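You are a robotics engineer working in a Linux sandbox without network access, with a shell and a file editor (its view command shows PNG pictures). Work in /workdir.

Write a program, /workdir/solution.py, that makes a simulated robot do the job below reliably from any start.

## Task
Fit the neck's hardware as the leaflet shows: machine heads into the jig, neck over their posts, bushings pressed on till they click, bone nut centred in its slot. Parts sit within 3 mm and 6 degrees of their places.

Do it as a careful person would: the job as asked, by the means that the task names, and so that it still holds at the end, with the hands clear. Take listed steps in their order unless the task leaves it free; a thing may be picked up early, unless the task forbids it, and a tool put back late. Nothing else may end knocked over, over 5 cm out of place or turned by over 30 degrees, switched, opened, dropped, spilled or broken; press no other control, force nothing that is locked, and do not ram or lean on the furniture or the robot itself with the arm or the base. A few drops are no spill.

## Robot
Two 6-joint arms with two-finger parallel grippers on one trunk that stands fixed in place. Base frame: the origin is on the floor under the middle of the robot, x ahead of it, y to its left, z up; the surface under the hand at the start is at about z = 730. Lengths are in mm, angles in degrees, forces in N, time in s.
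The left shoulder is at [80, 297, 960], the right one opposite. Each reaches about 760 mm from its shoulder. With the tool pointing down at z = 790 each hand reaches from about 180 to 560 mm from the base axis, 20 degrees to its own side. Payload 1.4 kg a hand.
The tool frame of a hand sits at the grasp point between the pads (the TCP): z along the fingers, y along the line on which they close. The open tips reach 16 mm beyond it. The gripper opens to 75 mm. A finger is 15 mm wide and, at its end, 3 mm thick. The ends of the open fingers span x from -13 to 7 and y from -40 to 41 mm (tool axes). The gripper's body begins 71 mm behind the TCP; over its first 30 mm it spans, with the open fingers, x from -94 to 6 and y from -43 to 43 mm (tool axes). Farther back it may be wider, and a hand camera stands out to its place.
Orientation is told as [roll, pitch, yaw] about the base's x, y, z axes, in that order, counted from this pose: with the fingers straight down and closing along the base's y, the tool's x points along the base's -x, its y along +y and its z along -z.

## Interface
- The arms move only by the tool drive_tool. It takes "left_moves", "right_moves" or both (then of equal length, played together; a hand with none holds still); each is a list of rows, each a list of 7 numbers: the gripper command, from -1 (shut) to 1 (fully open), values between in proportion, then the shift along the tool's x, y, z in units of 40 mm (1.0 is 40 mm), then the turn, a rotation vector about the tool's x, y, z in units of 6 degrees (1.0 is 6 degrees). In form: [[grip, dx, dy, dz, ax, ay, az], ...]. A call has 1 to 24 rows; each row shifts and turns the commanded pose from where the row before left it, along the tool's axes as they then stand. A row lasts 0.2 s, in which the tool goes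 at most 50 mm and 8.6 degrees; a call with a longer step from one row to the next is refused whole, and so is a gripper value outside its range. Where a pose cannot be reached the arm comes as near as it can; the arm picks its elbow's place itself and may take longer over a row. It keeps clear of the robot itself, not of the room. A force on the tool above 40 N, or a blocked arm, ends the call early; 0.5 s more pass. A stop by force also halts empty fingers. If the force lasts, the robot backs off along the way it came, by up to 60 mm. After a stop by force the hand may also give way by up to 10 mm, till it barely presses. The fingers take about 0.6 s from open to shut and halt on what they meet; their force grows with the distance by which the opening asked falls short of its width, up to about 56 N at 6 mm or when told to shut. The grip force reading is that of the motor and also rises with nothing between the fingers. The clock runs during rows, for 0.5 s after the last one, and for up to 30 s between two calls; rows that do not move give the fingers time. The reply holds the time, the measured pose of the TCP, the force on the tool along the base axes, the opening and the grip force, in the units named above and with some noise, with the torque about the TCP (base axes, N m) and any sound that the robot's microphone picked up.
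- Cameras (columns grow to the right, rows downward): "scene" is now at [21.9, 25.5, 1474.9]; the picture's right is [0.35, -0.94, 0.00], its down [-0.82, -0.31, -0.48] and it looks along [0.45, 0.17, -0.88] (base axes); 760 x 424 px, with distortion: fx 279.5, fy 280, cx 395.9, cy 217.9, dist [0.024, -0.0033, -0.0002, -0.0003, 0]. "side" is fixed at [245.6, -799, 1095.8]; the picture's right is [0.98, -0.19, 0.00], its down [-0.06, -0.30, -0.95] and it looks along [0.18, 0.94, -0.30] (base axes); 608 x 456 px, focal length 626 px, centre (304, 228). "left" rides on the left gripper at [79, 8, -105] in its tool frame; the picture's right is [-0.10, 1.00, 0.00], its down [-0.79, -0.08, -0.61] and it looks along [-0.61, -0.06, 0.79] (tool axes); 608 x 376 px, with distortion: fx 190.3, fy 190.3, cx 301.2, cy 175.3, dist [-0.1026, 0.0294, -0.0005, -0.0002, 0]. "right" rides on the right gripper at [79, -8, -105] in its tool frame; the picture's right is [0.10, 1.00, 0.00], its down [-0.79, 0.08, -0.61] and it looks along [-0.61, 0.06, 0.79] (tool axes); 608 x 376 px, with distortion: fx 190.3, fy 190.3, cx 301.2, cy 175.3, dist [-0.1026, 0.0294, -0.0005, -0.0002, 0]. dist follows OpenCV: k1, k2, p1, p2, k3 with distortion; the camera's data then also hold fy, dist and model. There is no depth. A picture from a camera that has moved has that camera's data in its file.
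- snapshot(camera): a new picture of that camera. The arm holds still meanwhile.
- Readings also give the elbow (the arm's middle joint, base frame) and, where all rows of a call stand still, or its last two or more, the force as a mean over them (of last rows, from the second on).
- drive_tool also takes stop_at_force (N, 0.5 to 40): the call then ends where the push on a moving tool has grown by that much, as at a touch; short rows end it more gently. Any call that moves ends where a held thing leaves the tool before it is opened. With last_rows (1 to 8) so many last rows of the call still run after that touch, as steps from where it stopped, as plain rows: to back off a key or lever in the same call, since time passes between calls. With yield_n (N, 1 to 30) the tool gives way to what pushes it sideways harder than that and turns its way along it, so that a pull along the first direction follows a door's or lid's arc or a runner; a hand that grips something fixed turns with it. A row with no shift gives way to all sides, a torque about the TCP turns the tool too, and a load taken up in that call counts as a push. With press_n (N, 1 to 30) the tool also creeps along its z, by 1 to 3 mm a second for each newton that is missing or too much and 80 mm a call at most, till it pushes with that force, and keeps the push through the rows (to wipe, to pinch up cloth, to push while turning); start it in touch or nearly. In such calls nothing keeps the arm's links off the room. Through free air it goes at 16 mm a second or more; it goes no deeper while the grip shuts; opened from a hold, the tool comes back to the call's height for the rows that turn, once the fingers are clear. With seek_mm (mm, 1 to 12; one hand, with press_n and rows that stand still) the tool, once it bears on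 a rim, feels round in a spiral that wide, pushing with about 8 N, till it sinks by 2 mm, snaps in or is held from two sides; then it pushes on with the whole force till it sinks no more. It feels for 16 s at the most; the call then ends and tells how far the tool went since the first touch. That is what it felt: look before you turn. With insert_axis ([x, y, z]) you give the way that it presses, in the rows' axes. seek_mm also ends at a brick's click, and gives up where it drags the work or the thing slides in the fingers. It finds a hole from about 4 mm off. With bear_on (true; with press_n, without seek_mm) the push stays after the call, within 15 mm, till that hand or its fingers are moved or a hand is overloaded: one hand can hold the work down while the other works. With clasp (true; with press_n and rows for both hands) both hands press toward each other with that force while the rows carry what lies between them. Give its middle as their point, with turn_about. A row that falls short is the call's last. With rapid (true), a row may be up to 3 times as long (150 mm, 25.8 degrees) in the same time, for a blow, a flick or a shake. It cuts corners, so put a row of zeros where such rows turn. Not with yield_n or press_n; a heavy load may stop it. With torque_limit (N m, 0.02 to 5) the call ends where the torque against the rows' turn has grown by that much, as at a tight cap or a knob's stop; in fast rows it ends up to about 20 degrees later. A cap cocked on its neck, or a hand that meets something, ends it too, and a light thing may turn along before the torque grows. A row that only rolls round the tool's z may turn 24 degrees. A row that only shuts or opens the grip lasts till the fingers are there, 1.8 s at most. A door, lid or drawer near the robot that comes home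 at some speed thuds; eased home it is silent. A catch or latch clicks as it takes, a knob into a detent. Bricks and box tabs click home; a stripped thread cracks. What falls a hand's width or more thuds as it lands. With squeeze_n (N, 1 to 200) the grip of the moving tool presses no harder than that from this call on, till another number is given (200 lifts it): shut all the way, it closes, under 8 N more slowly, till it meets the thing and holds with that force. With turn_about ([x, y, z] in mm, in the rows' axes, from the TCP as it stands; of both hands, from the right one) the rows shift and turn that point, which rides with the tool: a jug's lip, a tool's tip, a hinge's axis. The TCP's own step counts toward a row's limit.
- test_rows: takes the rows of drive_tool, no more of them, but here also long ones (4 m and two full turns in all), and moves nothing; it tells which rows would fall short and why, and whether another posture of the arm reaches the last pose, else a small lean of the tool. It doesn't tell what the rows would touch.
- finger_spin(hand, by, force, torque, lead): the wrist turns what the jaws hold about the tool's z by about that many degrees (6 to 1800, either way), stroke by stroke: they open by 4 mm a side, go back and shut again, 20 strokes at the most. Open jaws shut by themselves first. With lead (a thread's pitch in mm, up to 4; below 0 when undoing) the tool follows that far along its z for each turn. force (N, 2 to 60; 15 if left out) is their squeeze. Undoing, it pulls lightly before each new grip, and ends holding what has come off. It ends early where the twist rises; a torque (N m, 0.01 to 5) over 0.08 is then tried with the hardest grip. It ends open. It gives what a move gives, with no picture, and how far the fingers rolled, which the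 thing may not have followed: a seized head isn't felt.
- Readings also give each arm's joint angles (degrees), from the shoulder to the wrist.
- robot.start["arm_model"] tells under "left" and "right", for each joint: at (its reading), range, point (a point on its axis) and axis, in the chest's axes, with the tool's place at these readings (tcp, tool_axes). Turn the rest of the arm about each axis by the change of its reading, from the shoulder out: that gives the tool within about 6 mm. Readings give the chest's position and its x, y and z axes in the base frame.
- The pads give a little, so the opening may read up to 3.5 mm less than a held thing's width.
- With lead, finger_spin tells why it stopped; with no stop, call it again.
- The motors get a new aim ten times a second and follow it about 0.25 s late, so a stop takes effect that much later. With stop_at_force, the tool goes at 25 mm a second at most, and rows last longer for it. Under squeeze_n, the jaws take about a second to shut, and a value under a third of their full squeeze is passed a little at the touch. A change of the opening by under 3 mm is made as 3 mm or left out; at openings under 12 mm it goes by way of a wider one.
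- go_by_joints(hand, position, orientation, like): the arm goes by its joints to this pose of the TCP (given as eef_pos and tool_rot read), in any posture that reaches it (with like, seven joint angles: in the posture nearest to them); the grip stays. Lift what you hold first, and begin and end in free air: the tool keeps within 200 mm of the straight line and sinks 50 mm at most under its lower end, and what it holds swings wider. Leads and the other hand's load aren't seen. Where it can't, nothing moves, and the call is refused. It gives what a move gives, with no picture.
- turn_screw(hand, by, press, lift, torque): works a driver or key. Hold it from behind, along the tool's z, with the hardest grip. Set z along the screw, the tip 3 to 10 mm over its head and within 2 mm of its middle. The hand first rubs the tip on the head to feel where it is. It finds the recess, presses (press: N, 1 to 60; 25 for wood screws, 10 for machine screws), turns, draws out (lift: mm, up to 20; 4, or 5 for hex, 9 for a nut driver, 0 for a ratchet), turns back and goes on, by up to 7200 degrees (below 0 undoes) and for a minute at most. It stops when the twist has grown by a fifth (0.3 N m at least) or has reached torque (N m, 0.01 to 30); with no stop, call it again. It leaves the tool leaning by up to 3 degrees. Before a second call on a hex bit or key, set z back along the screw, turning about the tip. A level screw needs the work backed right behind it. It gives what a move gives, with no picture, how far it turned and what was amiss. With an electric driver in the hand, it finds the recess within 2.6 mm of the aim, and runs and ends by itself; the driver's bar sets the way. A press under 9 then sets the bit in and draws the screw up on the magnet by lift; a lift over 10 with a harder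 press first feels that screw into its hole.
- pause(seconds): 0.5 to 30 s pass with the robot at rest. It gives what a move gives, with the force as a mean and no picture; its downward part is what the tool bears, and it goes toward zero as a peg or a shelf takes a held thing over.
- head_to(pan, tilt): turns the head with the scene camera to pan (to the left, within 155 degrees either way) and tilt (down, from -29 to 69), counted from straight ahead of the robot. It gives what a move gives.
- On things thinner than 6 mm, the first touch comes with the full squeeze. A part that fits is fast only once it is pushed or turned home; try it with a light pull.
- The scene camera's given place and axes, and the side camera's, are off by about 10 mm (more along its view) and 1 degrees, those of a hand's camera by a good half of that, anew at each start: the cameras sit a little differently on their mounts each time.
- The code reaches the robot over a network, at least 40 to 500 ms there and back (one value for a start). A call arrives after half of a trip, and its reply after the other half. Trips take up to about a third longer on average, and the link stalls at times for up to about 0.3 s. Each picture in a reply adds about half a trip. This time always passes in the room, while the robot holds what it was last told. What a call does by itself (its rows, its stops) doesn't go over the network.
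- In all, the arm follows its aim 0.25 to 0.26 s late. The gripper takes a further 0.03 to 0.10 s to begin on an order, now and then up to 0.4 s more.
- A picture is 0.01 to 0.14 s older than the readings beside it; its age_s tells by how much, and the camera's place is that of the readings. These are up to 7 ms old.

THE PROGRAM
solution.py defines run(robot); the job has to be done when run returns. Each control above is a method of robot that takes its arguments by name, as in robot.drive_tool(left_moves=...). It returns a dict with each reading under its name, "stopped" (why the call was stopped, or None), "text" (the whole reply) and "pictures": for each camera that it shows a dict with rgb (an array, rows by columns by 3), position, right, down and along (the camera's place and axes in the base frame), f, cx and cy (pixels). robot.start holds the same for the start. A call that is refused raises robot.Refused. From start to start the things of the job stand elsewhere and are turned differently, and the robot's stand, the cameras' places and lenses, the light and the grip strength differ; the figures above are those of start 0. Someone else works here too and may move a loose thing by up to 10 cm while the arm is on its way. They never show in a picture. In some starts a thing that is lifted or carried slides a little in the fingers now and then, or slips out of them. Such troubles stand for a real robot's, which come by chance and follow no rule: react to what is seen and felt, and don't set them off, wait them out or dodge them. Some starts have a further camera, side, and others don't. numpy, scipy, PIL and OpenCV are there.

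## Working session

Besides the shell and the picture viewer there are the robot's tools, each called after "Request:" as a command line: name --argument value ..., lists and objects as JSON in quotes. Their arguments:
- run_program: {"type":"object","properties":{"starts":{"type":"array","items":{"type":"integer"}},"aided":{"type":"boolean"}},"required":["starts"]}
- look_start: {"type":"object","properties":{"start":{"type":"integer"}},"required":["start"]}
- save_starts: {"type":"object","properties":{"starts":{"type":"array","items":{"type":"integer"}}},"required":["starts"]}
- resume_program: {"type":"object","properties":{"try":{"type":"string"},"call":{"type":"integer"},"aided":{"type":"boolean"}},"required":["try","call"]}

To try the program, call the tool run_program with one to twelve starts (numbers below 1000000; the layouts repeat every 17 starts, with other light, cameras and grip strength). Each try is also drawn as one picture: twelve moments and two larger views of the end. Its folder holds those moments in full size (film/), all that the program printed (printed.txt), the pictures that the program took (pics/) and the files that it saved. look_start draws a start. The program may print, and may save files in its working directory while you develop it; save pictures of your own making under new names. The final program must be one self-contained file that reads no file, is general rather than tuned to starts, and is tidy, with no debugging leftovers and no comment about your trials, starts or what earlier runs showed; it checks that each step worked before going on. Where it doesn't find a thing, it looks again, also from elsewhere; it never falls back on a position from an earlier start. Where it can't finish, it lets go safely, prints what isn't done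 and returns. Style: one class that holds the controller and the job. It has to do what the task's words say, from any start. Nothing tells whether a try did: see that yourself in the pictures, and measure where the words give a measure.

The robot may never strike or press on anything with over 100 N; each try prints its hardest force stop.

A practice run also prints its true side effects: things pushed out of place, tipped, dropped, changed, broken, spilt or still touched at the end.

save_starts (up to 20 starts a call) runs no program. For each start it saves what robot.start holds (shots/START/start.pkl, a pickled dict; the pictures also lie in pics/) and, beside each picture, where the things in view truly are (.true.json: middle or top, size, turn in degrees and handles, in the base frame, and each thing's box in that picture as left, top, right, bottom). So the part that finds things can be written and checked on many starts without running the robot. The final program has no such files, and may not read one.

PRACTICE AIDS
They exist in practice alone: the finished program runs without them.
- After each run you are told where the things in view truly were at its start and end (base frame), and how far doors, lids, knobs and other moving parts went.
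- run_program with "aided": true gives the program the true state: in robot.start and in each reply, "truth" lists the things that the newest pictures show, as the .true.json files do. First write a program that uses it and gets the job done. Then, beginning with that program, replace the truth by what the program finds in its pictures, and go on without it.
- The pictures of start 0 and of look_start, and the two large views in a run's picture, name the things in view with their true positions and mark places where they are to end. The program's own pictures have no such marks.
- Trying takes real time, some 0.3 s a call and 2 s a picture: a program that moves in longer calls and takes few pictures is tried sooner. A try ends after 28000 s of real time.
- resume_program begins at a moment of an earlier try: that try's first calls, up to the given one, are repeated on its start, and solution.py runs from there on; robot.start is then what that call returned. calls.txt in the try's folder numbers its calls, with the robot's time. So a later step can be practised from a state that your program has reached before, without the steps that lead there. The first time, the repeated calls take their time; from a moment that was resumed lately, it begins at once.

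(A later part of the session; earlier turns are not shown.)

```bash
cd /workdir && cat src/a_geom* src/b_shapes* src/c_kinds*
```

```text
"""Fits the hardware of a guitar neck: machine heads, neck, bushings and nut.

Every thing is a set of convex solids whose edges are matched to the pictures. One Kalman filter
holds the places of all things together with the errors of the arms and cameras. The arms are
commanded joint by joint, with their friction and softness allowed for.
Lengths are in mm and forces in N; poses are 4 x 4 matrices, or arrays of them.
"""
from types import SimpleNamespace

import cv2
import numpy as np
from scipy.spatial import ConvexHull
from scipy.spatial.transform import Rotation

DEG = np.pi / 180
ALONG, UP = np.eye(3)[1:]
SKEW = np.cross(np.eye(3)[:, None], np.eye(3)).transpose(0, 2, 1)


# ------------------------------------------------------------------ rigid motions

def turn(vector):
    """Rotation matrix of a rotation vector."""
    angle = np.linalg.norm(vector, axis=-1)[..., None, None] + 1e-12
    k = np.einsum("...i,ijk->...jk", vector, SKEW) / angle
    return np.eye(3) + np.sin(angle) * k + (1 - np.cos(angle)) * k @ k


def about(axis, degrees):
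    return turn(np.multiply.outer(np.multiply(degrees, DEG), axis))


def pose(at=(0, 0, 0), axes=np.eye(3)):
    out = np.zeros(np.broadcast_shapes(np.shape(at)[:-1], axes.shape[:-2]) + (4, 4))
    out[..., :3, :3], out[..., :3, 3], out[..., 3, 3] = axes, at, 1
    return out


def flat(x=0.0, y=0.0, z=0.0, yaw=0.0):
    """An upright pose; yaw in degrees."""
    return pose((x, y, z), about(UP, yaw))


def invert(t):
    return np.linalg.inv(t)


def carry(t, points):
    shift = t[..., :3, 3] if np.ndim(points) == 1 else t[..., None, :3, 3]
    return np.asarray(points, float) @ t[..., :3, :3].swapaxes(-1, -2) + shift


def twist(six):
    """Pose of a shift followed by a rotation vector."""
    return pose(six[..., :3], turn(six[..., 3:]))


def untwist(t):
    vector = Rotation.from_matrix(t[..., :3, :3].reshape(-1, 3, 3)).as_rotvec()
    return np.concatenate([t[..., :3, 3], vector.reshape(t.shape[:-2] + (3,))], -1)


def gap(goal, now):
    """Shift and rotation vector from one pose to another, along their common parent's axes."""
    return untwist(pose(goal[..., :3, 3] - now[..., :3, 3],
                        goal[..., :3, :3] @ now[..., :3, :3].swapaxes(-1, -2)))


def adjoint(t):
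    """Turns a small twist of a frame into the same motion told in the frame's parent."""
    out = np.kron(np.eye(2), t[:3, :3])
    out[:3, 3:] = np.tensordot(t[:3, 3], SKEW, 1) @ t[:3, :3]
    return out


def yaw_of(t):
    return np.arctan2(t[..., 1, 0], t[..., 0, 0]) / DEG


def lean_of(t):
    return np.arccos(np.clip(t[..., 2, 2], -1, 1)) / DEG


def wrap(degrees):
    return (degrees + 180) % 360 - 180


def spread(shift, angle):
    """Six standard deviations from mm and degrees, each one number or three."""
    return np.r_[np.ones(3) * shift, np.ones(3) * angle * DEG]


def attitude(yaw, tilt):
    """Tool axes with a level closing line: fingers tilted away from the camera, then turned."""
    return about(UP, yaw) @ about(-ALONG, tilt) @ np.diag([-1.0, 1.0, -1.0])


def holding(point, pad, axes):
    """Tool poses with these axes that bring the point `pad` of the tool to a point."""
    return pose(point - axes @ pad, axes)


# ------------------------------------------------------------------ shapes of the things

COLOURS = {
    "unknown": (np.nan,) * 3, "table": (225, 190, 140), "felt": (75, 125, 95),
    "ply": (230, 190, 125), "ply side": (105, 80, 45), "steel": (180, 185, 190),
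    "black": (50, 50, 55), "cork": (215, 155, 95), "cork side": (125, 85, 50),
    "maple": (230, 190, 105), "maple side": (125, 95, 40), "rosewood": (110, 80, 68),
    "rosewood side": (55, 35, 22), "hole": (55, 40, 22), "bone": (235, 235, 228),
    "bone side": (150, 155, 140), "ivory": (240, 235, 205), "chrome": (225, 225, 220), "mirror": (105, 125, 100),
    "brass": (170, 135, 50), "brass top": (170, 135, 50)}
MATERIALS = list(COLOURS)
PALETTE = np.array(list(COLOURS.values()), float)
GLEAM = np.zeros((len(MATERIALS), 2, 3))   # two ways in which a shiny material's colour varies
GLEAM[-2:] = [(2.55, 2.0, 0.75), (0, 0, 0)], [(1.0, 0.8, 0.3), (0.6, 0.8, 1.0)]

BOARD_HALF = (165.0, 370.0)
TABLE_HEIGHT, BOARD_THICKNESS, STAND_HEIGHT, NECK_BLOCKS = 730.0, 9.0, 8.0, 14.0
POST_ROW, POST_PITCH, POST_HEIGHT = 21.0, 37.0, 37.0
POCKET_FLOOR, POCKET_RIM = 15.0, 21.0
HOUSING_HEIGHT = 11.0
STOCK_THICKNESS, SHANK_LENGTH = 14.0, 6.0
NUT_SLOT, NUT_HEIGHT = (0.0, 91.7, 19.0), 9.5

# The outline of a finger: tool z, outer y, back edge x, inner y (y counted from the pad).
FINGER = np.array([
    (15, 2.79, -7.2, 0.20), (12, 3.46, -9.9, 0.19), (8, 4.23, -13.5, 0.20), (3, 5.13, -18.0, 0.20),
    (-3, 6.14, -23.0, 0.48), (-10, 7.41, -28.8, 0.81), (-18, 10.36, -35.1, 1.43),
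    (-27, 14.23, -42.0, 2.04), (-36, 17.97, -48.8, 2.59), (-44, 21.32, -54.8, 3.07)])
FINGER_FRONT, FINGER_TIP = 5.85, 16.0


def box(x0, x1, y0, y1, corner=0.0):
    (x0, x1), (y0, y1), c = sorted((x0, x1)), sorted((y0, y1)), corner
    if not c:
        return [(x0, y0), (x1, y0), (x1, y1), (x0, y1)]
    return [(x0 + c, y0), (x1 - c, y0), (x1, y0 + c), (x1, y1 - c),
            (x1 - c, y1), (x0 + c, y1), (x0, y1 - c), (x0, y0 + c)]


def disc(x, y, radius, sides=14):
    angle = np.arange(sides) * 2 * np.pi / sides
    radius *= 2 / (1 + np.cos(np.pi / sides))
    return np.c_[x + radius * np.cos(angle), y + radius * np.sin(angle)]


def prism(outline, low, high, top, side=None, edges="top bottom upright", step=3.0):
    """A convex solid over an anticlockwise outline, with points along the named edges."""
    outline = np.array(outline, float)
    count = len(outline)
    lower, upper = (np.c_[outline, np.full(count, z)] for z in (low, high))
    sides = np.cross(np.roll(lower, -1, 0) - lower, UP)
    normals = np.vstack([UP, -UP, sides / np.linalg.norm(sides, axis=1, keepdims=True)])
    ends = {"top": (upper, np.roll(upper, -1, 0)), "bottom": (lower, np.roll(lower, -1, 0)),
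            "upright": (lower, upper)}
    samples = []
    for name in edges.split():
        for a, b in zip(*ends[name]):
            length = np.linalg.norm(b - a)
            n = max(1, round(length / step))
            samples += [np.r_[a + (b - a) * (i + 0.5) / n, (b - a) / n] for i in range(n)]
    return (np.c_[normals, (normals * np.vstack([upper[0], lower[0], lower])).sum(1)],
            [top] + [side or top] * (count + 1), samples, np.vstack([lower, upper]))


def hull(points, material):
    planes = np.unique(ConvexHull(points).equations.round(5), axis=0) * [1, 1, 1, -1]
    return planes, [material] * len(planes), [], np.array(points, float)


def shape(solids):
    """Joins solids: their planes, the planes' materials, edge points and edge pieces."""
    samples = np.array([s for solid in solids for s in solid[2]]).reshape(-1, 6)
    return SimpleNamespace(
        planes=np.vstack([solid[0] for solid in solids]),
        materials=np.array([MATERIALS.index(m) for solid in solids for m in solid[1]]),
        first=np.cumsum([0] + [len(solid[0]) for solid in solids[:-1]]),
        corners=np.vstack([solid[3] for solid in solids]),
        skin=np.vstack([(solid[3] + np.roll(solid[3], k, 0)) / 2 for solid in solids for k in (0, 1)]),
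        points=samples[:, :3], pieces=samples[:, 3:])


def board_shape():
    x, y = BOARD_HALF
    return shape([prism(box(-x - 20, 3000, -3000, 3000), -30, -BOARD_THICKNESS, "table", edges=""),
                  prism(box(-x, x, -y, y), -BOARD_THICKNESS, 0, "felt", "ply side", "top", 8)])


def jig_shape():
    """Origin under the middle of the pockets, y toward the heel."""
    solids = [prism(box(-48, 48, -75, 75, 3), 0, 12, "ply", "ply side", "top bottom", 5),
              prism(box(-36, 36, 70, 572), 0, 12, "ply", "ply side", "top bottom", 8),
              prism(box(-39, 39, -56, 56), 12, POCKET_FLOOR, "steel", edges="top", step=4),
              prism(box(-29, 29, 493.5, 553.5), 12, 26, "cork", "cork side", step=4)]
    near, far, half, wall = 11.55, 34.35, 10.4, 3.7
    walls = [(near - wall, near, -half, half), (near - wall, far + wall, -half - wall, -half),
             (near - wall, far + wall, half, half + wall), (far, far + wall, -1, half),
             (far, far + wall, -half, -9)]
    for side in (-1, 1):
        solids.append(prism(box(side * 29.5, side * 35.5, 507, 546), 12, 37.5, "black", step=4))
        solids += [prism(box(side * x0, side * x1, y + y0, y + y1), POCKET_FLOOR, POCKET_RIM, "black",
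                         step=4) for y in (-POST_PITCH, 0, POST_PITCH) for x0, x1, y0, y1 in walls]
    return shape(solids)


def neck_shape():
    """Origin under the middle of the holes, y toward the heel."""
    stock = [(4, -78), (35, -62), (37, 58), (24, 72), (-24, 72), (-37, 58), (-35, -52), (-30, -68.5)]
    rims = "top bottom"
    solids = [
        prism(stock, 0, STOCK_THICKNESS, "maple", "maple side", rims, 4),
        prism([(-24, 72), (24, 72), (21.5, 86), (-21.5, 86)], 0, STOCK_THICKNESS, "maple",
              "maple side", rims, 4),
        prism([(-21.5, 85.3), (21.5, 85.3), (28, 558.4), (-28, 558.4)], 8, 19, "maple side", edges=""),
        prism([(-21.55, 94.55), (21.55, 94.55), (28.05, 558.4), (-28.05, 558.4)], 19, 25, "rosewood",
              "rosewood side", "top", 8),
        prism(box(-21.6, 21.6, 85.2, 88.7), 19, 24.7, "rosewood", "rosewood side", rims, 4)]
    solids += [prism(disc(x, y, 5.0), STOCK_THICKNESS - 1, STOCK_THICKNESS + 0.02, "hole", edges="top")
               for x in (-POST_ROW, POST_ROW) for y in (-POST_PITCH, 0, POST_PITCH)]
    frets = 94.7 + 648.5 * (1 - 2 ** (-np.arange(23) / 12))
    solids += [prism(disc(0, frets[n - 1:n + 1].mean(), 3.2, 8), 24, 25.03, "bone", edges="top")
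               for n in (3, 5, 7, 9, 15, 17, 19, 21)]
    return shape(solids)


def head_shape(shaft):
    """Origin under the post, x toward the key, whose shaft runs at y = shaft."""
    return shape([
        prism(box(-8.2, 12.1, -9.2, 9.2), 0, 9.8, "chrome", "mirror", "top", 2.5),
        prism(disc(0, 0, 4.5, 8), 9.8, 15, "unknown", edges=""),
        prism(disc(0, 0, 2.85, 10), 15, POST_HEIGHT - 3, "mirror", edges="upright"),
        prism(disc(0, 0, 2.15, 8), POST_HEIGHT - 1.6, POST_HEIGHT - 0.1, "chrome", edges="top", step=2),
        prism(box(13, 27.5, shaft - 1.45, shaft + 1.45), 7.3, 8.3, "chrome", edges="top", step=2.5),
        prism(box(27.2, 40.8, shaft - 9.35, shaft + 9.35, 1.9), 7.4, 8.1, "ivory", edges="top bottom", step=2.5)])


def bushing_shape():
    """Origin in the middle of the shank's end."""
    return shape([prism(disc(0, 0, 4.7), 0, SHANK_LENGTH, "brass", edges="bottom upright", step=2),
                  prism(disc(0, 0, 7.03, 18), SHANK_LENGTH, 9.65, "brass top", "brass", "top bottom"),
                  prism(disc(0, 0, 2.82, 12), 9, 9.67, "hole", edges="top")])


def nut_shape(side, edges):
    """Origin in the middle of the underside, x along its length."""
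    return shape([prism(box(-21.5, 21.5, -2.5, 2.5), 0, NUT_HEIGHT, "chrome", side, edges, 2.5)])


def stand_shape(name):
    """What a part is laid out on, in that part's frame."""
    outlines = {"bushing": [disc(0, 0, 4.5)], "nut": [box(-13, 13, -8, 8)],
                "neck": [box(-30, 30, -30, 30), box(-30, 30, 495, 555)]}[name]
    return shape([prism(outline, -NECK_BLOCKS, 0, "cork") for outline in outlines])


def gripper_shape(opening, grow=0.0, with_camera=False):
    """Fingers and body in the tool frame, the fingers grown by a margin."""
    outline = np.vstack([(FINGER_TIP, 2.6, -6.5, 0.2), FINGER, (-58, 28, -100, 3)])
    solids = [prism(box(-100, 8, -48, 48), -100, -58, "unknown", edges="")]
    if with_camera:
        solids.append(prism(box(8, 106, -24, 24), -150, -102, "unknown", edges=""))
    for side in (-1, 1):
        for part in (outline[[0, 4, 6]], outline[[6, 10]], outline[10:]):
            points = [(x, side * (opening / 2 + y), z + grow) for z, outer, back, inner in part
                      for x in (FINGER_FRONT + grow, back - grow) for y in (inner - grow, outer + grow)]
            solids.append(hull(points, "unknown"))
    return shape(solids)


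def cast(scene, origin, rays):
    """How far along each ray the (shape, pose) pairs are first hit, and on which material."""
    depth, material = np.full(len(rays), np.inf), np.zeros(len(rays), int)
    for form, place in scene:
        start, way = carry(invert(place), origin), rays @ place[:3, :3]
        way[np.abs(way) < 1e-9] = 1e-9
        ends = (np.array([form.corners.min(0), form.corners.max(0)])[:, None] - start) / way
        near = np.flatnonzero(ends.min(0).max(1) < np.minimum(ends.max(0).min(1), depth))
        if not len(near):
            continue
        slope = (way[near] @ form.planes[:, :3].T).astype("f4")
        slope[np.abs(slope) < 1e-7] = 1e-7
        reach = (form.planes[:, 3] - form.planes[:, :3] @ start).astype("f4") / slope
        inward = np.where(slope < 0, reach, -np.inf)
        enter = np.maximum.reduceat(inward, form.first, 1)
        leave = np.minimum.reduceat(np.where(slope > 0, reach, np.inf), form.first, 1)
        first = np.where((enter < leave) & (enter > 0), enter, np.inf).min(1)
        hit = first < depth[near]
        depth[near[hit]] = first[hit]
        material[near[hit]] = form.materials[np.abs(inward[hit] - first[hit, None]).argmin(1)]
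    return depth, material


def distance(form, points):
    """Lower bound of each point's distance from a shape; below zero inside."""
    outside = points.astype("f4") @ form.planes[:, :3].T.astype("f4") - form.planes[:, 3].astype("f4")
    return np.maximum.reduceat(outside, form.first, -1).min(-1)


def grid_of(x, y):
    return np.stack(np.broadcast_arrays(x, y[:, None], 0.0), -1)


def heights(scene, points):
    """Height and material of a scene's top, over or under each point."""
    eye = UP * 20000
    depth, material = cast(scene, eye, (points.reshape(-1, 3) * [1, 1, 0] - eye) / eye[2])
    return (eye[2] - depth).reshape(points.shape[:-1]), material.reshape(points.shape[:-1])


# ------------------------------------------------------------------ how each kind of part is handled

YAWS, TILTS = np.arange(24) * 15.0, np.arange(-10, 41, 5.0)
LEVEL_GRIPS = attitude(YAWS[:, None], TILTS)
FINGER_CORNER = np.array([FINGER_FRONT, 0, FINGER_TIP])


def kind(name, forms, hold, pad, axes=LEVEL_GRIPS, awkward=((TILTS - 12) / 14) ** 2, yaws=YAWS,
         turns=(0,), weight=0.0, recheck=1.5, overrun=4.0, **more):
    """hold, pad: the points of the part and of the tool that meet in a grip. axes, awkward: the grips'
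    attitudes by yaw and tilt, and their cost. yaws: of grips that hold. turns: that change nothing.
    opening, width: of the fingers before and in a grip. give: how it can shift and turn between them.
    entry: the height over its seat at which it must be in line to within `aim`; home: the height under
    which it is in; overrun: how far beyond its seat it is sent. level: of its showing top.
    likeness, share: how well its colours and edges must match."""
    return SimpleNamespace(name=name, forms=forms, hold=np.array(hold, float), pad=np.array(pad, float),
                           grips=holding(np.array(hold, float), pad, axes), turns=np.isin(YAWS, turns),
                           awkward=np.where(np.isin(YAWS, yaws)[:, None], awkward, np.inf),
                           weight=weight, recheck=recheck, overrun=overrun, **more)


TREBLE, BASS = head_shape(5.0), head_shape(-5.0)
HEAD = kind("machine head", [TREBLE, BASS], (0, 0, 28), (0, 0, 8), recheck=4.0, opening=32, width=(3, 8),
            give=np.array([0.6, 0.1, 1, 0.1, 1, 0.7]), entry=6.0, aim=0.5, home=1.5, depth=2.5,
            tint=PALE, likeness=0.5, share=0.8, level=10.0, yaw_range=360)
BUSHING = kind("bushing", [bushing_shape()], (0, 0, 8.3), (1.5, 0, 11.5), turns=YAWS, opening=28, width=(11.5, 15),
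               give=np.array([0.4, 0.2, 1, 0.5, 1, 0.7]), entry=18.0, aim=0.4, home=9.0, depth=2.0,
               tint=YELLOW, likeness=0.65, share=0.6, level=10.0, yaw_range=1)
NUT = kind("nut", [nut_shape("mirror", "top")], (0, 0, 6), FINGER_CORNER, yaws=(0, 180), opening=22, width=(2.5, 6),
           give=np.array([1, 0.1, 1, 0.1, 1, 0.1]), entry=5.0, aim=0.35, home=3.8, overrun=0.5, depth=1.3,
           tint=PALE, likeness=0.6, share=0.8, level=NUT_HEIGHT, yaw_range=180)
NUT_IN_SLOT, NUT_PLAY = nut_shape("bone side", "top bottom upright"), 1.5
NECK_LEANS, NECK_TILTS = (grid.ravel() for grid in np.meshgrid(np.arange(0, 26, 5.0), (0, 8, 16)))
NECK = kind("neck", [neck_shape()], (0, 246, 16), (0, 0, 2), yaws=(270,), weight=5.0, opening=75,
            axes=about(-ALONG, NECK_LEANS) @ attitude(YAWS[:, None], NECK_TILTS),
            awkward=(NECK_LEANS / 14) ** 2 + (NECK_TILTS / 20) ** 2,
            width=(40, 52), give=np.array([1, 0.3, 1, 0.5, 1, 0.7]), entry=26.0, aim=0.6, home=4.0, depth=3.0)

HEAD_SEATS = [(form, flat(side * POST_ROW, y, POCKET_FLOOR, 90 - 90 * side))
              for form, side in ((TREBLE, -1), (BASS, 1)) for y in (POST_PITCH, 0, -POST_PITCH)]
NECK_SEAT = flat(z=POCKET_FLOOR + HOUSING_HEIGHT)
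BUSHING_SEAT = flat(z=HOUSING_HEIGHT + STOCK_THICKNESS - SHANK_LENGTH)
NUT_SEAT = flat(*NUT_SLOT)
SEATED = {HEAD.name: spread((0.7, 0.7, 0.15), (0.3, 0.3, 2)), NECK.name: spread((0.8, 0.8, 0.3), (0.05, 0.3, 0.2)),
          BUSHING.name: spread((0.2, 0.2, 2), (1, 1, 0)), NUT.name: spread((1, 0.2, 0.1), (0.5, 0.2, 0.5))}
LEANING = spread((3, 3, 2), 5)
LEANS = np.vstack([about(UP, YAWS[::4]) @ ALONG * 12, about(UP, YAWS[::2]) @ ALONG * 24]) * DEG
ASIDES = np.array([(0, 0), (-1, 0), (-4, 0), (3, 0), (0, 3), (0, -3), (-7, 0), (6, 0)])   # along, across the pads
JIG_GRIPS = holding(np.array([-25, POST_PITCH, POCKET_FLOOR + 1]), FINGER_CORNER, attitude(0, np.arange(20, 41, 5.0)))
EASY_REACH, MOST_PULL = 575.0, 41.0
RELAY_COST, TRIES = 2.0, 12
PRESS_OPENING, FIRST_PRESS, HARDEST_PRESS = 9.0, 25.0, 34.0


def cheapest(costs, count=60):
    """Indices of the lowest finite costs, in order."""
    order = np.argsort(costs, axis=None)[:count]
    return zip(*np.unravel_index(order[np.isfinite(costs.ravel()[order])], costs.shape))
```

```bash
cd /workdir && cp -r src src_035 && cat src/f_find* src/g_plan*
```

```text
    # ---- finding things

    def find_lost(self):
        """Finds every thing whose place is not known: at first all of them, later what has moved."""
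        if not (self.neck.found and self.jig.found):
            self.overview()
        small = [part for part in self.parts if part is not self.neck]
        if self.jig_rest is None:
            self.search(small)
            self.neck_rest, self.jig_rest = self.neck.local, self.jig.local
            self.stands = [(stand_shape(part.name), part.local) for part in self.parts if part.kind is not HEAD]
        for part in small:
            if not part.found:
                self.search([part], self.between(self.board, part)[0][:3, 3])

    def overview(self):
        """Finds the board, the neck and the jig with the head's camera."""
        for hand in self.hands:
            self.park(hand)
        sought = [thing for thing in (self.board, self.neck, self.jig) if not thing.found]
        for direction in (None, (15, 58), (-15, 58), (0, 45), (40, 50), (-40, 50)):
            if direction:
                self.take(self.robot.head_to(pan=direction[0], tilt=direction[1]))
            view = self.view(self.head_camera)
            self.suppose(self.head_camera, None, camera_pose(view.lens), spread((10, 10, 15), 1.0))
            if self.find_big_things(view):
                return
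            for thing in sought:
                thing.found = False
        raise RuntimeError("the board, the jig or the neck is not to be seen")

    def find_big_things(self, view):
        first = not self.board.found
        if first:
            level = flat(450, 0, TABLE_HEIGHT + BOARD_THICKNESS)
            felt = felt_in(view, invert(self.place(view.camera)) @ level)
            if felt is None:
                return False
            self.suppose(self.board, None, level @ felt, spread((5, 5, 3), (0.05, 0.05, 0.5)))
            self.board.found = True
        else:
            self.track(view, self.board)
        for thing, height, top in ((self.neck, NECK_BLOCKS, 19), (self.jig, 0, 12)):
            if thing.found:
                continue
            frame = self.between(view.camera, self.board)[0] @ flat(z=height + top)
            yaws = np.add.outer((0, 180), np.arange(-30, 31, 1.5)).ravel()
            taken = [self.between(self.board, other)[0] for other in (self.neck, self.jig) if other.found]
            places = [place for _, _, place in
                      sightings(view, frame, (340, 500), 4.0, yaws, RED, [stamp(thing.form, flat(), 4.0, 12)])
                      if not first or all(abs(carry(invert(other) @ place, (0, 250, 0))[0]) > 50 for other in taken)]
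            if not places:
                return False
            self.suppose(thing, self.board, flat(z=height) @ places[0], np.zeros(6))
            self.doubt(thing, spread((4, 6, 0.3), (0.03, 0.03, 1)), flat(y=250))
            if thing is self.neck and not first:   # it may have come off its blocks
                self.doubt(thing, spread((0, 0, 8), (2, 3, 0)), flat(y=250))
            thing.found = True
        self.track(view, self.neck, self.jig)
        if first:
            for thing in (self.neck, self.jig):
                self.attach(thing, None)
            self.doubt(self.board, LYING * [10, 10, 0, 0, 0, 1.5])
            for thing in (self.neck, self.jig):
                self.attach(thing, self.board)
            self.track(view, self.board)
        return (self.match(view, [self.board, self.jig, self.neck]).share > (0.75, 0.65, 0.55)).all()

    def look_down_at(self, point, hands=None, distance=120.0):
        """Brings a camera over a point of the board, as nearly straight over it as the arms allow."""
        poses = holding(carry(self.place(self.board), point), (0, 0, distance), LEVEL_GRIPS)
        hand, goal = self.easiest(hands or self.hands, poses, ((TILTS + 5) / 20) ** 2)
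        if hand is None:
            return None
        self.make_way(hand)
        hand.grip = 1.0
        self.travel(hand, goal)
        return self.look(hand)

    def search(self, parts, near=None):
        """Looks over the board from one place after another till these parts are all found."""
        stations = [(-30, y, 0) for y in (-320, -190, -60, 70)]
        stations += [(x, y, 0) for x in (-110, 70) for y in (-390, -260, -130, 0, 130, 260)]
        if near is not None:
            stations = [(*near[:2], 0)] + sorted(stations, key=lambda at: np.linalg.norm(at - near))
        for station in stations:
            sought = [part for part in parts if not part.found]
            view = self.look_down_at(station) if sought else None
            if view is not None:
                for sort in (HEAD, BUSHING, NUT):
                    self.find_parts(view, [part for part in sought if part.kind is sort], station, near is None)
        for part in parts:
            if not part.found:
                raise RuntimeError("a %s is not to be found" % part.name)

    def find_parts(self, view, parts, station, as_laid_out):
        """Finds as many of these parts of one kind as show in a picture round a point of the board."""
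        if not parts:
            return
        sort, tried, dismissed = parts[0].kind, [], []
        level = flat(*station[:2], sort.level + STAND_HEIGHT * (as_laid_out and sort is not HEAD))
        stamps = [stamp(form, flat(), 1.5, 6) for form in sort.forms]
        eye = self.between(self.board, view.camera)[0]
        yaws = np.arange(0, sort.yaw_range, 7.5) - 90 * (sort is NUT)
        for score, number, seen in sightings(view, invert(eye) @ level, (150, 150), 1.5, yaws, sort.tint, stamps):
            if not parts or len(tried) > 7 or score < sort.likeness:
                break
            points = carry(level @ seen, sort.forms[number].points)
            middle = points.mean(0)
            if (sum(np.linalg.norm(middle - at) < 12 for at in tried) > 1
                    or any(np.linalg.norm(middle - at) < 8 for at in dismissed)):
                continue
            others = [thing for thing in self.things[1:] if as_laid_out or thing.name not in ("jig", "neck")]
            hidden = cast(self.scene(view.camera)[-2:], np.zeros(3), carry(invert(eye), points))[0] < 1
            if hidden.mean() > 0.05 or heights(self.on_board(others), points)[0].max() > -20:
                dismissed.append(middle)
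                continue
            tried.append(middle)
            guesses = self.guesses(parts[0], level @ seen, eye[:3, 3], as_laid_out)
            if self.choose(view, parts[0], guesses, sort.share):
                parts = parts[1:]

    def on_board(self, things):
        """Things as shapes with their poses in the board's frame."""
        return [(thing.form, self.between(self.board, thing)[0]) for thing in things]

    def obstacles(self, ignored):
        return self.stands + self.on_board(thing for thing in self.things if thing is not ignored)

    def ground_under(self, part, place):
        """Points of a part's underside at a pose on the board, and the height of what lies under each."""
        points = carry(place, part.form.skin[part.form.skin[:, 2] < 7.5])
        return points, np.maximum(heights(self.obstacles(part), points)[0], -BOARD_THICKNESS)

    def guesses(self, part, seen, eye, as_laid_out):
        """The ways in which a part may lie whose top shows at a pose: (shape, pose, sigma)."""
        sort, ray = part.kind, seen[:3, 3] - eye
        upright = seen @ flat(z=-sort.level)
        if as_laid_out and sort is not HEAD:
            return [(sort.forms[0], upright, spread((2.5, 2.5, 0.1), (0.5, 0.5, 4 * (sort is NUT))))]
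        points, ground = self.ground_under(part, upright)
        leans, sigma = [np.zeros(3)], spread((2.5, 2.5, 0.2), (0.2, 0.2, 5 * (sort is not BUSHING)))
        if sort is HEAD and np.ptp(ground) > 2:
            axis = np.cross((ground - ground.mean()) @ points, UP)
            leans, sigma = np.outer((0, 10, 20), axis / (np.linalg.norm(axis) + 1e-9) * DEG), LEANING
        found = []
        for lean in leans:
            place = pose(upright[:3, 3], turn(lean) @ upright[:3, :3])
            points, ground = self.ground_under(part, place)
            rise = (ground - points[:, 2]).max()
            found += [(form, pose(ray * rise / ray[2]) @ place, sigma) for form in sort.forms]
        return found

    def choose(self, view, part, guesses, least_share, favour_first=1.0):
        """Takes the guess that fits a picture best as a part's place, if it fits well enough."""
        def tried(form, place, sigma):
            part.form = form
            self.suppose(part, self.board, place, np.zeros(6))
            self.doubt(part, sigma, pose(form.points.mean(0)))
            return self.match(view, [part])

        results = [tried(*guess) for guess in guesses]
        scores = [result.share[0] * result.length[0] ** 0.4 * (result.share[0] > least_share) for result in results]
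        scores[0] *= favour_first
        best = int(np.argmax(scores))
        part.found = scores[best] > 0 and results[best].length[0] > 20
        if part.found:
            self.learn(*tried(*guesses[best]).lesson)
            part.found = not (part is self.nut and self.like_a_fret(part))
        return part.found

    def find_lean(self, hand, head):
        """Tries leans to all sides for a head on uneven ground, whose post shows well only from near."""
        if head.parent is self.board and np.ptp(self.ground_under(head, head.local)[1]) > 2:
            places = head.local @ flat(8, 0, 9) @ pose(axes=turn(LEANS)) @ flat(-8, 0, -9)
            guesses = [(head.form, head.local, spread(1, 1))] + [(head.form, place, LEANING) for place in places]
            if not self.choose(self.look(hand), head, guesses, 0.5, favour_first=1.17):
                raise RuntimeError("a leaning machine head is not where it was")

    def like_a_fret(self, part):
        seen = self.between(self.neck, part)[0]
        return abs(seen[0, 3]) < 30 and seen[1, 3] > 105 and abs(seen[0, 0]) > 0.97

    # ---- planning

    def effort(self, hand, poses):
        """How hard each pose is for an arm; infinite out of its reach."""
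        cost = np.full(poses.shape[:-2], np.inf)
        near = np.linalg.norm((poses[..., :3, 3] - hand.pivots[0])[..., :2], axis=-1) < 680
        if near.any():
            q, miss = self.solve(hand, poses[near])
            q = q / DEG
            cost[near] = np.where(miss < 0.5, (np.maximum(65 - q[:, 2], 0) / 13) ** 2 + ((q[:, 4] - 90) / 40) ** 2
                                  + (q[:, 5] / 75) ** 2 + ((q[:, 1] - 30) / 50) ** 2, np.inf)
        return cost

    def in_reach(self, hand, *goals):
        """Asks the robot whether a hand can go to these poses, each of them from above."""
        aim, rows = hand.aim, []
        for stop in (flat(z=height) @ goal for goal in goals for height in (60, 0, 60)):
            stop = self.nominal_tool(hand, self.solve(hand, stop)[0])[0]
            rows.append([hand.grip] + (untwist(invert(aim) @ stop) / spread(40, 6)).tolist())
            aim = stop
        try:
            return "robot's body" not in self.robot.test_rows(**{hand.name + "_moves": rows})["text"]
        except self.robot.Refused:
            return True

    def easiest(self, hands, poses, awkward):
        """The hand and the one of these poses that go best together, or twice None."""
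        for index in cheapest(np.array([self.effort(hand, poses) for hand in hands]) + awkward):
            if self.in_reach(hands[index[0]], poses[index[1:]]):
                return hands[index[0]], poses[index[1:]]
        return None, None

    def clashes(self, part, poses):
        """For each tool pose at a part, whether the open hand would meet another thing."""
        gripper, hit = gripper_shape(part.kind.opening, with_camera=True), np.zeros(len(poses), bool)
        for thing in self.things:
            seen = invert(poses) @ self.place(thing)
            if thing is part or thing is part.parent is self.neck or not len(poses):
                continue
            points = thing.form.points[np.linalg.norm(carry(seen[0], thing.form.points), axis=1) < 170]
            if len(points) and thing is not self.board:
                hit |= (distance(gripper, carry(seen, points[::1 + len(points) // 250])) < 2.5).any(-1)
            if len(points) or thing is self.board:
                hit |= (distance(thing.form, carry(invert(seen), gripper.corners)) < 0.5).any(-1)
        return hit

    def free_spots(self, part, keep_clear):
        """Places on the felt to put a part down at, each with the yaws at which it fits there."""
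        cell, half = 3.0, np.array(BOARD_HALF) + 45
        x, y = (np.arange(-size, size, cell) for size in half)
        bare = np.abs(heights(self.obstacles(part) + keep_clear, grid_of(x, y))[0]) < 1
        room = cv2.distanceTransform(bare.astype("u1"), cv2.DIST_L2, 5) * cell
        footprints = carry(flat(yaw=YAWS), part.form.corners)[..., :2]
        for row in np.arange(-330, 331, 45.0):
            spots = grid_of(np.arange(-150, 151, 10.0), np.array([row]))[0]
            cells = ((spots[:, None, None, :2] + footprints + half) / cell + 0.5).astype(int)
            fits = room[cells[..., 1], cells[..., 0]].min(-1) > 14
            best = np.argmax(fits.sum(1) - np.abs(carry(self.place(self.board), spots)[:, 0] - 380) / 15)
            if fits[best].any():
                yield flat(*spots[best]), fits[best]

    def plan(self, part, base, seat, keep_clear=None):
        """The next carry of a part on its way to a seat on a base: hand, grip, and base and pose to end at.

        With shapes to keep clear, or if it does not stand level, it goes to a free place on the felt."""
        sort, hands = part.kind, self.hands[:1] if part is self.neck else self.hands

        def efforts(frame):
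            """By the part's turn at this pose, hand, grip's yaw and grip's tilt."""
            plain = np.array([self.effort(hand, frame @ sort.grips) for hand in hands])
            return np.array([np.roll(plain, -k, 1) for k in range(len(YAWS))])

        start = efforts(self.place(part))[0] / 2 + sort.awkward / 3
        able = np.isfinite(start).any(0)
        able[able] = ~self.clashes(part, self.place(part) @ sort.grips[able])
        start[:, ~able] = np.inf
        final = efforts(self.place(base) @ seat) + sort.awkward
        final[~sort.turns] = np.inf
        aside = keep_clear or part is not self.neck and lean_of(self.between(self.board, part)[0]) > 4
        targets, costs = [(base, seat)], [start + final + (np.inf if aside else 0)]
        if costs[0].min() > RELAY_COST + 1 and part is not self.neck:
            for spot, fits in self.free_spots(part, keep_clear or []):
                there = efforts(self.place(self.board) @ spot) / 2 + sort.awkward / 3
                onward = np.where(fits, np.minimum((there + final.min(0)).min((1, 2, 3)), 50), np.inf)
                targets.append((self.board, spot))
                costs.append(start + there + onward[:, None, None, None] + RELAY_COST)
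        for target, k, h, *g in cheapest(np.array(costs)):
            frame, local = targets[target][0], targets[target][1] @ flat(yaw=YAWS[k])
            grip = sort.grips[tuple(g)]
            begin, end = self.place(part) @ grip, self.place(frame) @ local @ grip
            if not (target and self.clashes(part, end[None])[0]) and self.in_reach(hands[h], begin, end):
                return hands[h], grip, frame, local
        raise RuntimeError("no way to carry a %s" % part.name)
```

```bash
cd /workdir && cat src/h_job*
```

```text
    # ---- carrying parts

    def other(self, hand):
        return self.hands[hand is self.hands[0]]

    def make_way(self, hand):
        if self.other(hand) is not self.watcher:
            self.park(self.other(hand))

    def see(self, hand, part, base=None):
        """Looks for a part with a hand's camera, and with the other's if that one watches."""
        view = self.look(hand)
        if self.watcher:
            self.look(self.watcher)
        if base is not None and base.name == HEAD.name:
            self.track(view, base, play=0.5)
        if part is self.neck or part is self.jig:
            return True
        if part.parent is hand and part.kind is not HEAD:   # the fingers hide too much to doubt the grip
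            if part.kind is BUSHING:
                self.track(view, part, play=3.0)
            return True
        return self.track(view, part) or self.track(view, part, play=9.0)

    def expect(self, hand, part):
        if not self.see(hand, part):
            part.found = False
            raise RuntimeError("a %s is not where it was" % part.name)

    def holds(self, hand, part):
        return part.kind.width[0] < self.opening(hand) < part.kind.width[1]

    def watch_held(self, hand, part, shift, base=None):
        self.loosen(part, shift)
        if not (self.holds(hand, part) and self.see(hand, part, base)):
            raise RuntimeError("a %s is not in the fingers as it should be" % part.name)

    def reach_for(self, hand, thing, grip, pad, opening, depth):
        """Brings the open fingers round a thing, looking again on the way."""
        self.make_way(hand)
        hand.grip = opening / 37.5 - 1
        self.travel(hand, flat(z=55) @ self.place(thing) @ grip)
        self.expect(hand, thing)
        if thing.name == HEAD.name:
            self.find_lean(hand, thing)
        allowance = 0.0
        for _ in range(4):
            self.move(hand, self.over(hand, self.place(thing) @ grip, 18), step=12.0)
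            self.expect(hand, thing)
            goal = self.place(thing) @ grip
            if self.solve(hand, goal)[1] > 1:
                break
            self.trim(hand, goal, pad, 0.7)
            for _ in range(2):
                self.lower(hand, flat(z=allowance) @ goal, pad)
                too_low = gap(goal, self.place(hand))[2]
                if too_low > -depth:
                    break
            if abs(too_low) < depth:
                return
            allowance += np.clip(0.6 * too_low, -1, 2)
        raise RuntimeError("the fingers do not get round a %s" % thing.name)

    def pick(self, hand, part, grip):
        sort = part.kind
        self.reach_for(hand, part, grip, sort.pad, sort.opening, sort.depth)
        base, part.seat = part.parent, None
        self.attach(part, hand)
        hand.lead[LOAD] += sort.weight
        hand.lead_cover[LOAD, LOAD] += (0.1 * sort.weight) ** 2
        self.set_fingers(hand, 0)
        if not self.holds(hand, part):
            part.found = False
            self.release(hand, part, base)
            raise RuntimeError("the fingers did not close on a %s" % part.name)
        if part is not self.neck:
            self.square_up(part)
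        self.loosen(part, 0.6)
        self.rise(hand, 20)
        self.watch_held(hand, part, 0.2)

    def release(self, hand, part, base):
        self.attach(part, base)
        hand.lead[LOAD] -= part.kind.weight
        self.set_fingers(hand, part.kind.opening)
        self.rise(hand, 25)

    def lay(self, hand, part, spot):
        """Puts a held part down at a place on the board."""
        def goal(height):
            return self.place(self.board) @ flat(z=height) @ spot @ invert(part.local)

        self.travel(hand, goal(25))
        self.loosen(part, 0.3)
        self.see(hand, part)
        self.move(hand, self.over(hand, goal(0), 8), step=8.0)
        self.lower(hand, goal(-1), part.local[:3, 3], 3.0, False)
        self.release(hand, part, self.board)
        self.suppose(part, self.board, flat(*(part.local - spot)[:2, 3]) @ spot, spread(0.2, 0.1))
        self.loosen(part, 1.5)

    def put(self, hand, part, base, seat):
        """Lowers a held part into a seat, trying a little aside where it does not go in, and lets go."""
        sort = part.kind

        def goal(height, aside=(0, 0)):
            shift = flat(yaw=yaw_of(self.pinch(part))) @ flat(*aside)
            return self.place(base) @ seat @ flat(*shift[:2, 3], height) @ invert(part.local)

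        self.travel(hand, goal(sort.entry + 25))
        self.watch_held(hand, part, 0.3, base)
        for aside in (ASIDES[:6, ::-1] * 0.6 if part is self.nut else ASIDES) * sort.aim:
            q, miss = self.solve(hand, goal(sort.entry))
            if miss > 1 or q[2] < WORKING_ELBOW:
                break
            self.move(hand, self.over(hand, goal(sort.entry, aside), 7), step=6.0)
            for _ in range(3):
                self.watch_held(hand, part, 0.1, base)
                if self.trim(hand, goal(sort.entry, aside), part.local[:3, 3], sort.aim) < sort.recheck:
                    break
            self.lower(hand, goal(sort.entry - 3, aside), part.local[:3, 3], sort.entry - 3 + sort.overrun, False)
            self.loosen(self.jig, 0.3)
            x, y, z = (invert(seat) @ self.between(base, part)[0])[:3, 3]
            if z < sort.home and np.hypot(x, y) < 4 and self.holds(hand, part):
                return self.release(hand, part, base)
            self.rise(hand, 15)
            self.loosen(part, 0.5)
        raise RuntimeError("a %s does not go into its place" % part.name)

    def sits(self, part, seat):
        off = np.abs(untwist(invert(seat) @ part.local))
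        return (off < spread(2.2, 1.0 if part is self.neck else 5.0)).all()

    def nut_is_centred(self, hand):
        """Finds by its ends where the nut stands along its slot."""
        def tried(x):
            self.suppose(self.nut, self.neck, flat(x) @ NUT_SEAT, SEATED[NUT.name])
            return self.match(view, [self.nut])

        if abs(self.nut.local[1, 3] - NUT_SLOT[1]) > 2.5:
            return False
        view, self.nut.form = self.look(hand), NUT_IN_SLOT
        result = tried(max(range(-8, 9, 2), key=lambda x: tried(x).share[0]))
        self.nut.form, self.nut.found = NUT.forms[0], result.share[0] > 0.6
        if self.nut.found:
            self.learn(*result.lesson)
        return self.nut.found and abs(self.nut.local[0, 3]) < NUT_PLAY

    def carry_on(self, part, base, seat, keep_clear=None):
        """One carry of a part toward a seat. Tells whether the part sits there now."""
        hand, grip, frame, local = self.plan(part, base, seat, keep_clear)
        if part is self.neck:
            self.watcher = self.other(hand)
        self.pick(hand, part, grip)
        if frame is self.board:
            self.lay(hand, part, local)
            return False
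        self.put(hand, part, base, local)
        if part.kind is not BUSHING:
            self.doubt(part, spread(0.7, 0.2 if part is self.neck else 1.5))
            self.expect(hand, part)
            if not (self.nut_is_centred(hand) if part is self.nut else self.sits(part, seat)):
                return False
        part.seat = seat
        self.suppose(part, base, local, SEATED[part.name])
        return True

    # ---- mishaps

    def set_down(self, hand, part):
        """Gets rid of a held part: the neck goes back where it lay, another onto the free felt."""
        spots = np.array([self.neck_rest] if part is self.neck else
                         [spot @ flat(yaw=yaw) for spot, fits in self.free_spots(part, []) for yaw in YAWS[fits]])
        goals = self.place(self.board) @ spots @ invert(part.local)
        ways = np.linalg.norm(gap(goals, self.place(hand)) / spread(300, 120), axis=1)
        index = next((i for i, in cheapest(self.effort(hand, goals) + ways)
                      if not self.clashes(part, goals[i:i + 1])[0]), None)
        if index is not None:
            return self.lay(hand, part, spots[index])
        spot = pose(spots[ways.argmin(), :3, 3], self.between(self.board, part)[0][:3, :3])
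        self.lay(hand, part, flat(z=spot[2, 3] - carry(spot, part.form.corners)[:, 2].min()) @ spot)
        part.found = False

    def empty_hands(self):
        self.watcher = None
        for part in self.parts:
            hand = part.parent
            if hand.errors is not None and self.opening(hand) > part.kind.width[0]:
                self.set_down(hand, part)
            elif hand.errors is not None:
                part.found = False
                self.release(hand, part, self.board)

    def persist(self, step):
        """Repeats a step till it tells that it is done. Clears up after mishaps and finds what they lost."""
        trouble = "it does not stay in its place"
        for _ in range(TRIES):
            try:
                self.empty_hands()
                self.find_lost()
                if step():
                    return
            except RuntimeError as error:
                trouble = error
        raise RuntimeError(trouble)

    # ---- the job

    def survey(self):
        for hand in self.hands:
            self.calibrate_camera(hand, self.view(hand.camera, self.robot.start["pictures"][hand.name]))
        for hand in self.hands:
            self.take_aim(hand)
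        self.persist(lambda: True)

    def draw_jig_near(self):
        """Pulls the jig by a pocket as far as its far pockets need to come into reach."""
        far = carry(self.place(self.jig), [(POST_ROW, y, 0) for y in (-POST_PITCH, 0, POST_PITCH)])
        reach = np.min([np.linalg.norm((far - hand.pivots[0])[:, :2], axis=1) for hand in self.hands], 0).max()
        way = min(reach - EASY_REACH, MOST_PULL + (self.jig.local - self.jig_rest)[0, 3])
        if way < 12:
            return True
        swept = [(self.jig.form, self.jig.local @ flat(x=-share * way)) for share in (0.5, 1.0, 1.2)]
        for head in self.heads:
            if heights(swept, carry(self.between(self.board, head)[0], head.form.corners))[0].max() > 0:
                seat = next(seat for form, seat in HEAD_SEATS if form is head.form)
                return self.carry_on(head, self.jig, seat, keep_clear=swept)
        hand, goal = self.easiest(self.hands, self.place(self.jig) @ JIG_GRIPS, 0.0)
        if hand is None:
            raise RuntimeError("the jig is out of reach")
        self.reach_for(hand, self.jig, invert(self.place(self.jig)) @ goal, FINGER_CORNER, POST_PITCH, 2.0)
        self.set_fingers(hand, 0)
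        start, pull = self.place(hand), 0.0
        try:
            while self.opening(hand) > 20 and pull < way + 50 and gap(start, self.place(hand))[0] < way - 4:
                pull += way - gap(start, self.place(hand))[0]
                self.follow(hand, self.line(hand, hand.q, flat(-pull, 0, -2) @ start, 6.0), False)
        finally:
            moved = gap(self.place(hand), start)
            self.jig.local = flat(*moved[:2]) @ self.jig.local @ flat(yaw=moved[0] / 530 / DEG)
            self.doubt(self.jig, LYING * [3, 3, 0, 0, 0, 1.5])
            self.command(hand, [self.lead(hand, hand.q)] * 2)
            self.set_fingers(hand, POST_PITCH)
            self.rise(hand, 40)
        self.look(hand)
        return False

    def fit_head(self):
        """One step toward filling the jig's next empty pocket. Tells whether a head sits in it."""
        loose = [head for head in self.heads if head.seat is None]
        form, seat = next((form, seat) for form, seat in HEAD_SEATS
                          if all(head.seat is not seat for head in self.heads))
        fitting = [head for head in loose if head.form is form]
        if not fitting:
            for head in loose:
                head.found = False
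            raise RuntimeError("the machine heads are not three of each hand")

        def order(head):
            seen = self.between(self.jig, head)[0]
            return abs(seen[0, 3]) > 50, abs(wrap(yaw_of(seen) - yaw_of(seat)))   # first any that lies on the jig

        return self.carry_on(min(fitting, key=order), self.jig, seat)

    def fit_heads(self):
        while any(head.seat is None for head in self.heads):
            self.persist(self.fit_head)

    def fit_neck(self):
        """Checks the heads from above with the right hand, which stays to watch the neck go over their posts."""
        view = self.look_down_at(carry(self.between(self.board, self.jig)[0], (-20, -30, 40)), self.hands[1:], 130.0)
        if view is not None and abs(self.between(self.jig, self.neck)[0][0, 3]) > 80:
            for head in self.heads:
                head.found = self.track(view, head)
                if not (head.found and self.sits(head, head.seat)):
                    head.seat = None
        if any(head.seat is None for head in self.heads):
            self.fit_heads()
            return False
        return self.carry_on(self.neck, self.jig, NECK_SEAT)

    def press(self, bushing):
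        """Presses a bushing's flange with the corners of both fingers, one on each side of the post."""
        def goal(axes):
            return holding(carry(self.place(bushing), (0, 0, 10)), FINGER_CORNER, axes)

        hand, first = self.easiest(self.hands, goal(LEVEL_GRIPS), np.where(TILTS > 5, (TILTS - 12) / 12, np.inf) ** 2)
        if hand is None:
            raise RuntimeError("a bushing is out of reach")
        axes = first[:3, :3]
        self.make_way(hand)
        hand.grip = PRESS_OPENING / 37.5 - 1
        self.travel(hand, flat(z=35) @ first)
        seen = self.match(self.look(hand), [bushing])
        if bushing.presses and seen.length[0] > 6 and seen.share[0] < 0.4:
            bushing.seat, bushing.found, bushing.presses = None, False, 0
            raise RuntimeError("a bushing is not on its post")
        self.move(hand, self.over(hand, goal(axes), 16), step=12.0)
        self.look(hand)
        self.trim(hand, goal(axes), FINGER_CORNER, 0.6)
        self.lower(hand, goal(axes), FINGER_CORNER, 3.0, False)
        if gap(self.place(hand), goal(axes))[2] < 7.5:
            self.push(hand, FINGER_CORNER, min(FIRST_PRESS + 3 * bushing.presses, HARDEST_PRESS))
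        bushing.presses += 1
        self.loosen(self.jig, 0.5)
        self.rise(hand, 22)

    def fit_bushing(self, head):
        """One step toward a pressed bushing on a head's post. Tells whether it has clicked."""
        bushing = next((part for part in self.bushings if part.parent is head and part.seat is not None), None)
        if bushing is None:
            bushing = min((part for part in self.bushings if part.seat is None),
                          key=lambda part: np.linalg.norm(self.between(head, part)[0][:3, 3]))
            self.click_heard = False
            if not self.carry_on(bushing, head, BUSHING_SEAT):
                return False
        if not (self.click_heard or bushing.clicked):
            self.press(bushing)
        bushing.clicked |= self.click_heard
        return bushing.clicked

    def work(self):
        if self.jig_rest is None:
            self.survey()
        if all(head.seat is None for head in self.heads):
            self.persist(self.draw_jig_near)
        self.fit_heads()
        if self.neck.seat is None:
            self.persist(self.fit_neck)
            for head in self.heads:
                self.doubt(head, SEATED[HEAD.name])
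        for head in sorted(self.heads, key=lambda head: -head.local[0, 3]):
            self.persist(lambda: self.fit_bushing(head))
        if self.nut.seat is None:
            self.persist(lambda: self.carry_on(self.nut, self.neck, NUT_SEAT))

    def finish(self):
        """Lets go of everything, takes the hands away, and prints what is not done."""
        for step in (self.empty_hands, self.empty_hands, *(lambda hand=hand: self.park(hand) for hand in self.hands)):
            try:
                step()
            except RuntimeError as trouble:
                print("While clearing away:", trouble)
        for part in self.parts:
            if part.seat is None or part.kind is BUSHING and not part.clicked:
                print("Not done: a %s is not fitted." % part.name)


def run(robot):
    job = Job(robot)
    try:
        job.work()
    except RuntimeError as trouble:
        print("Giving up:", trouble)
    job.finish()
```

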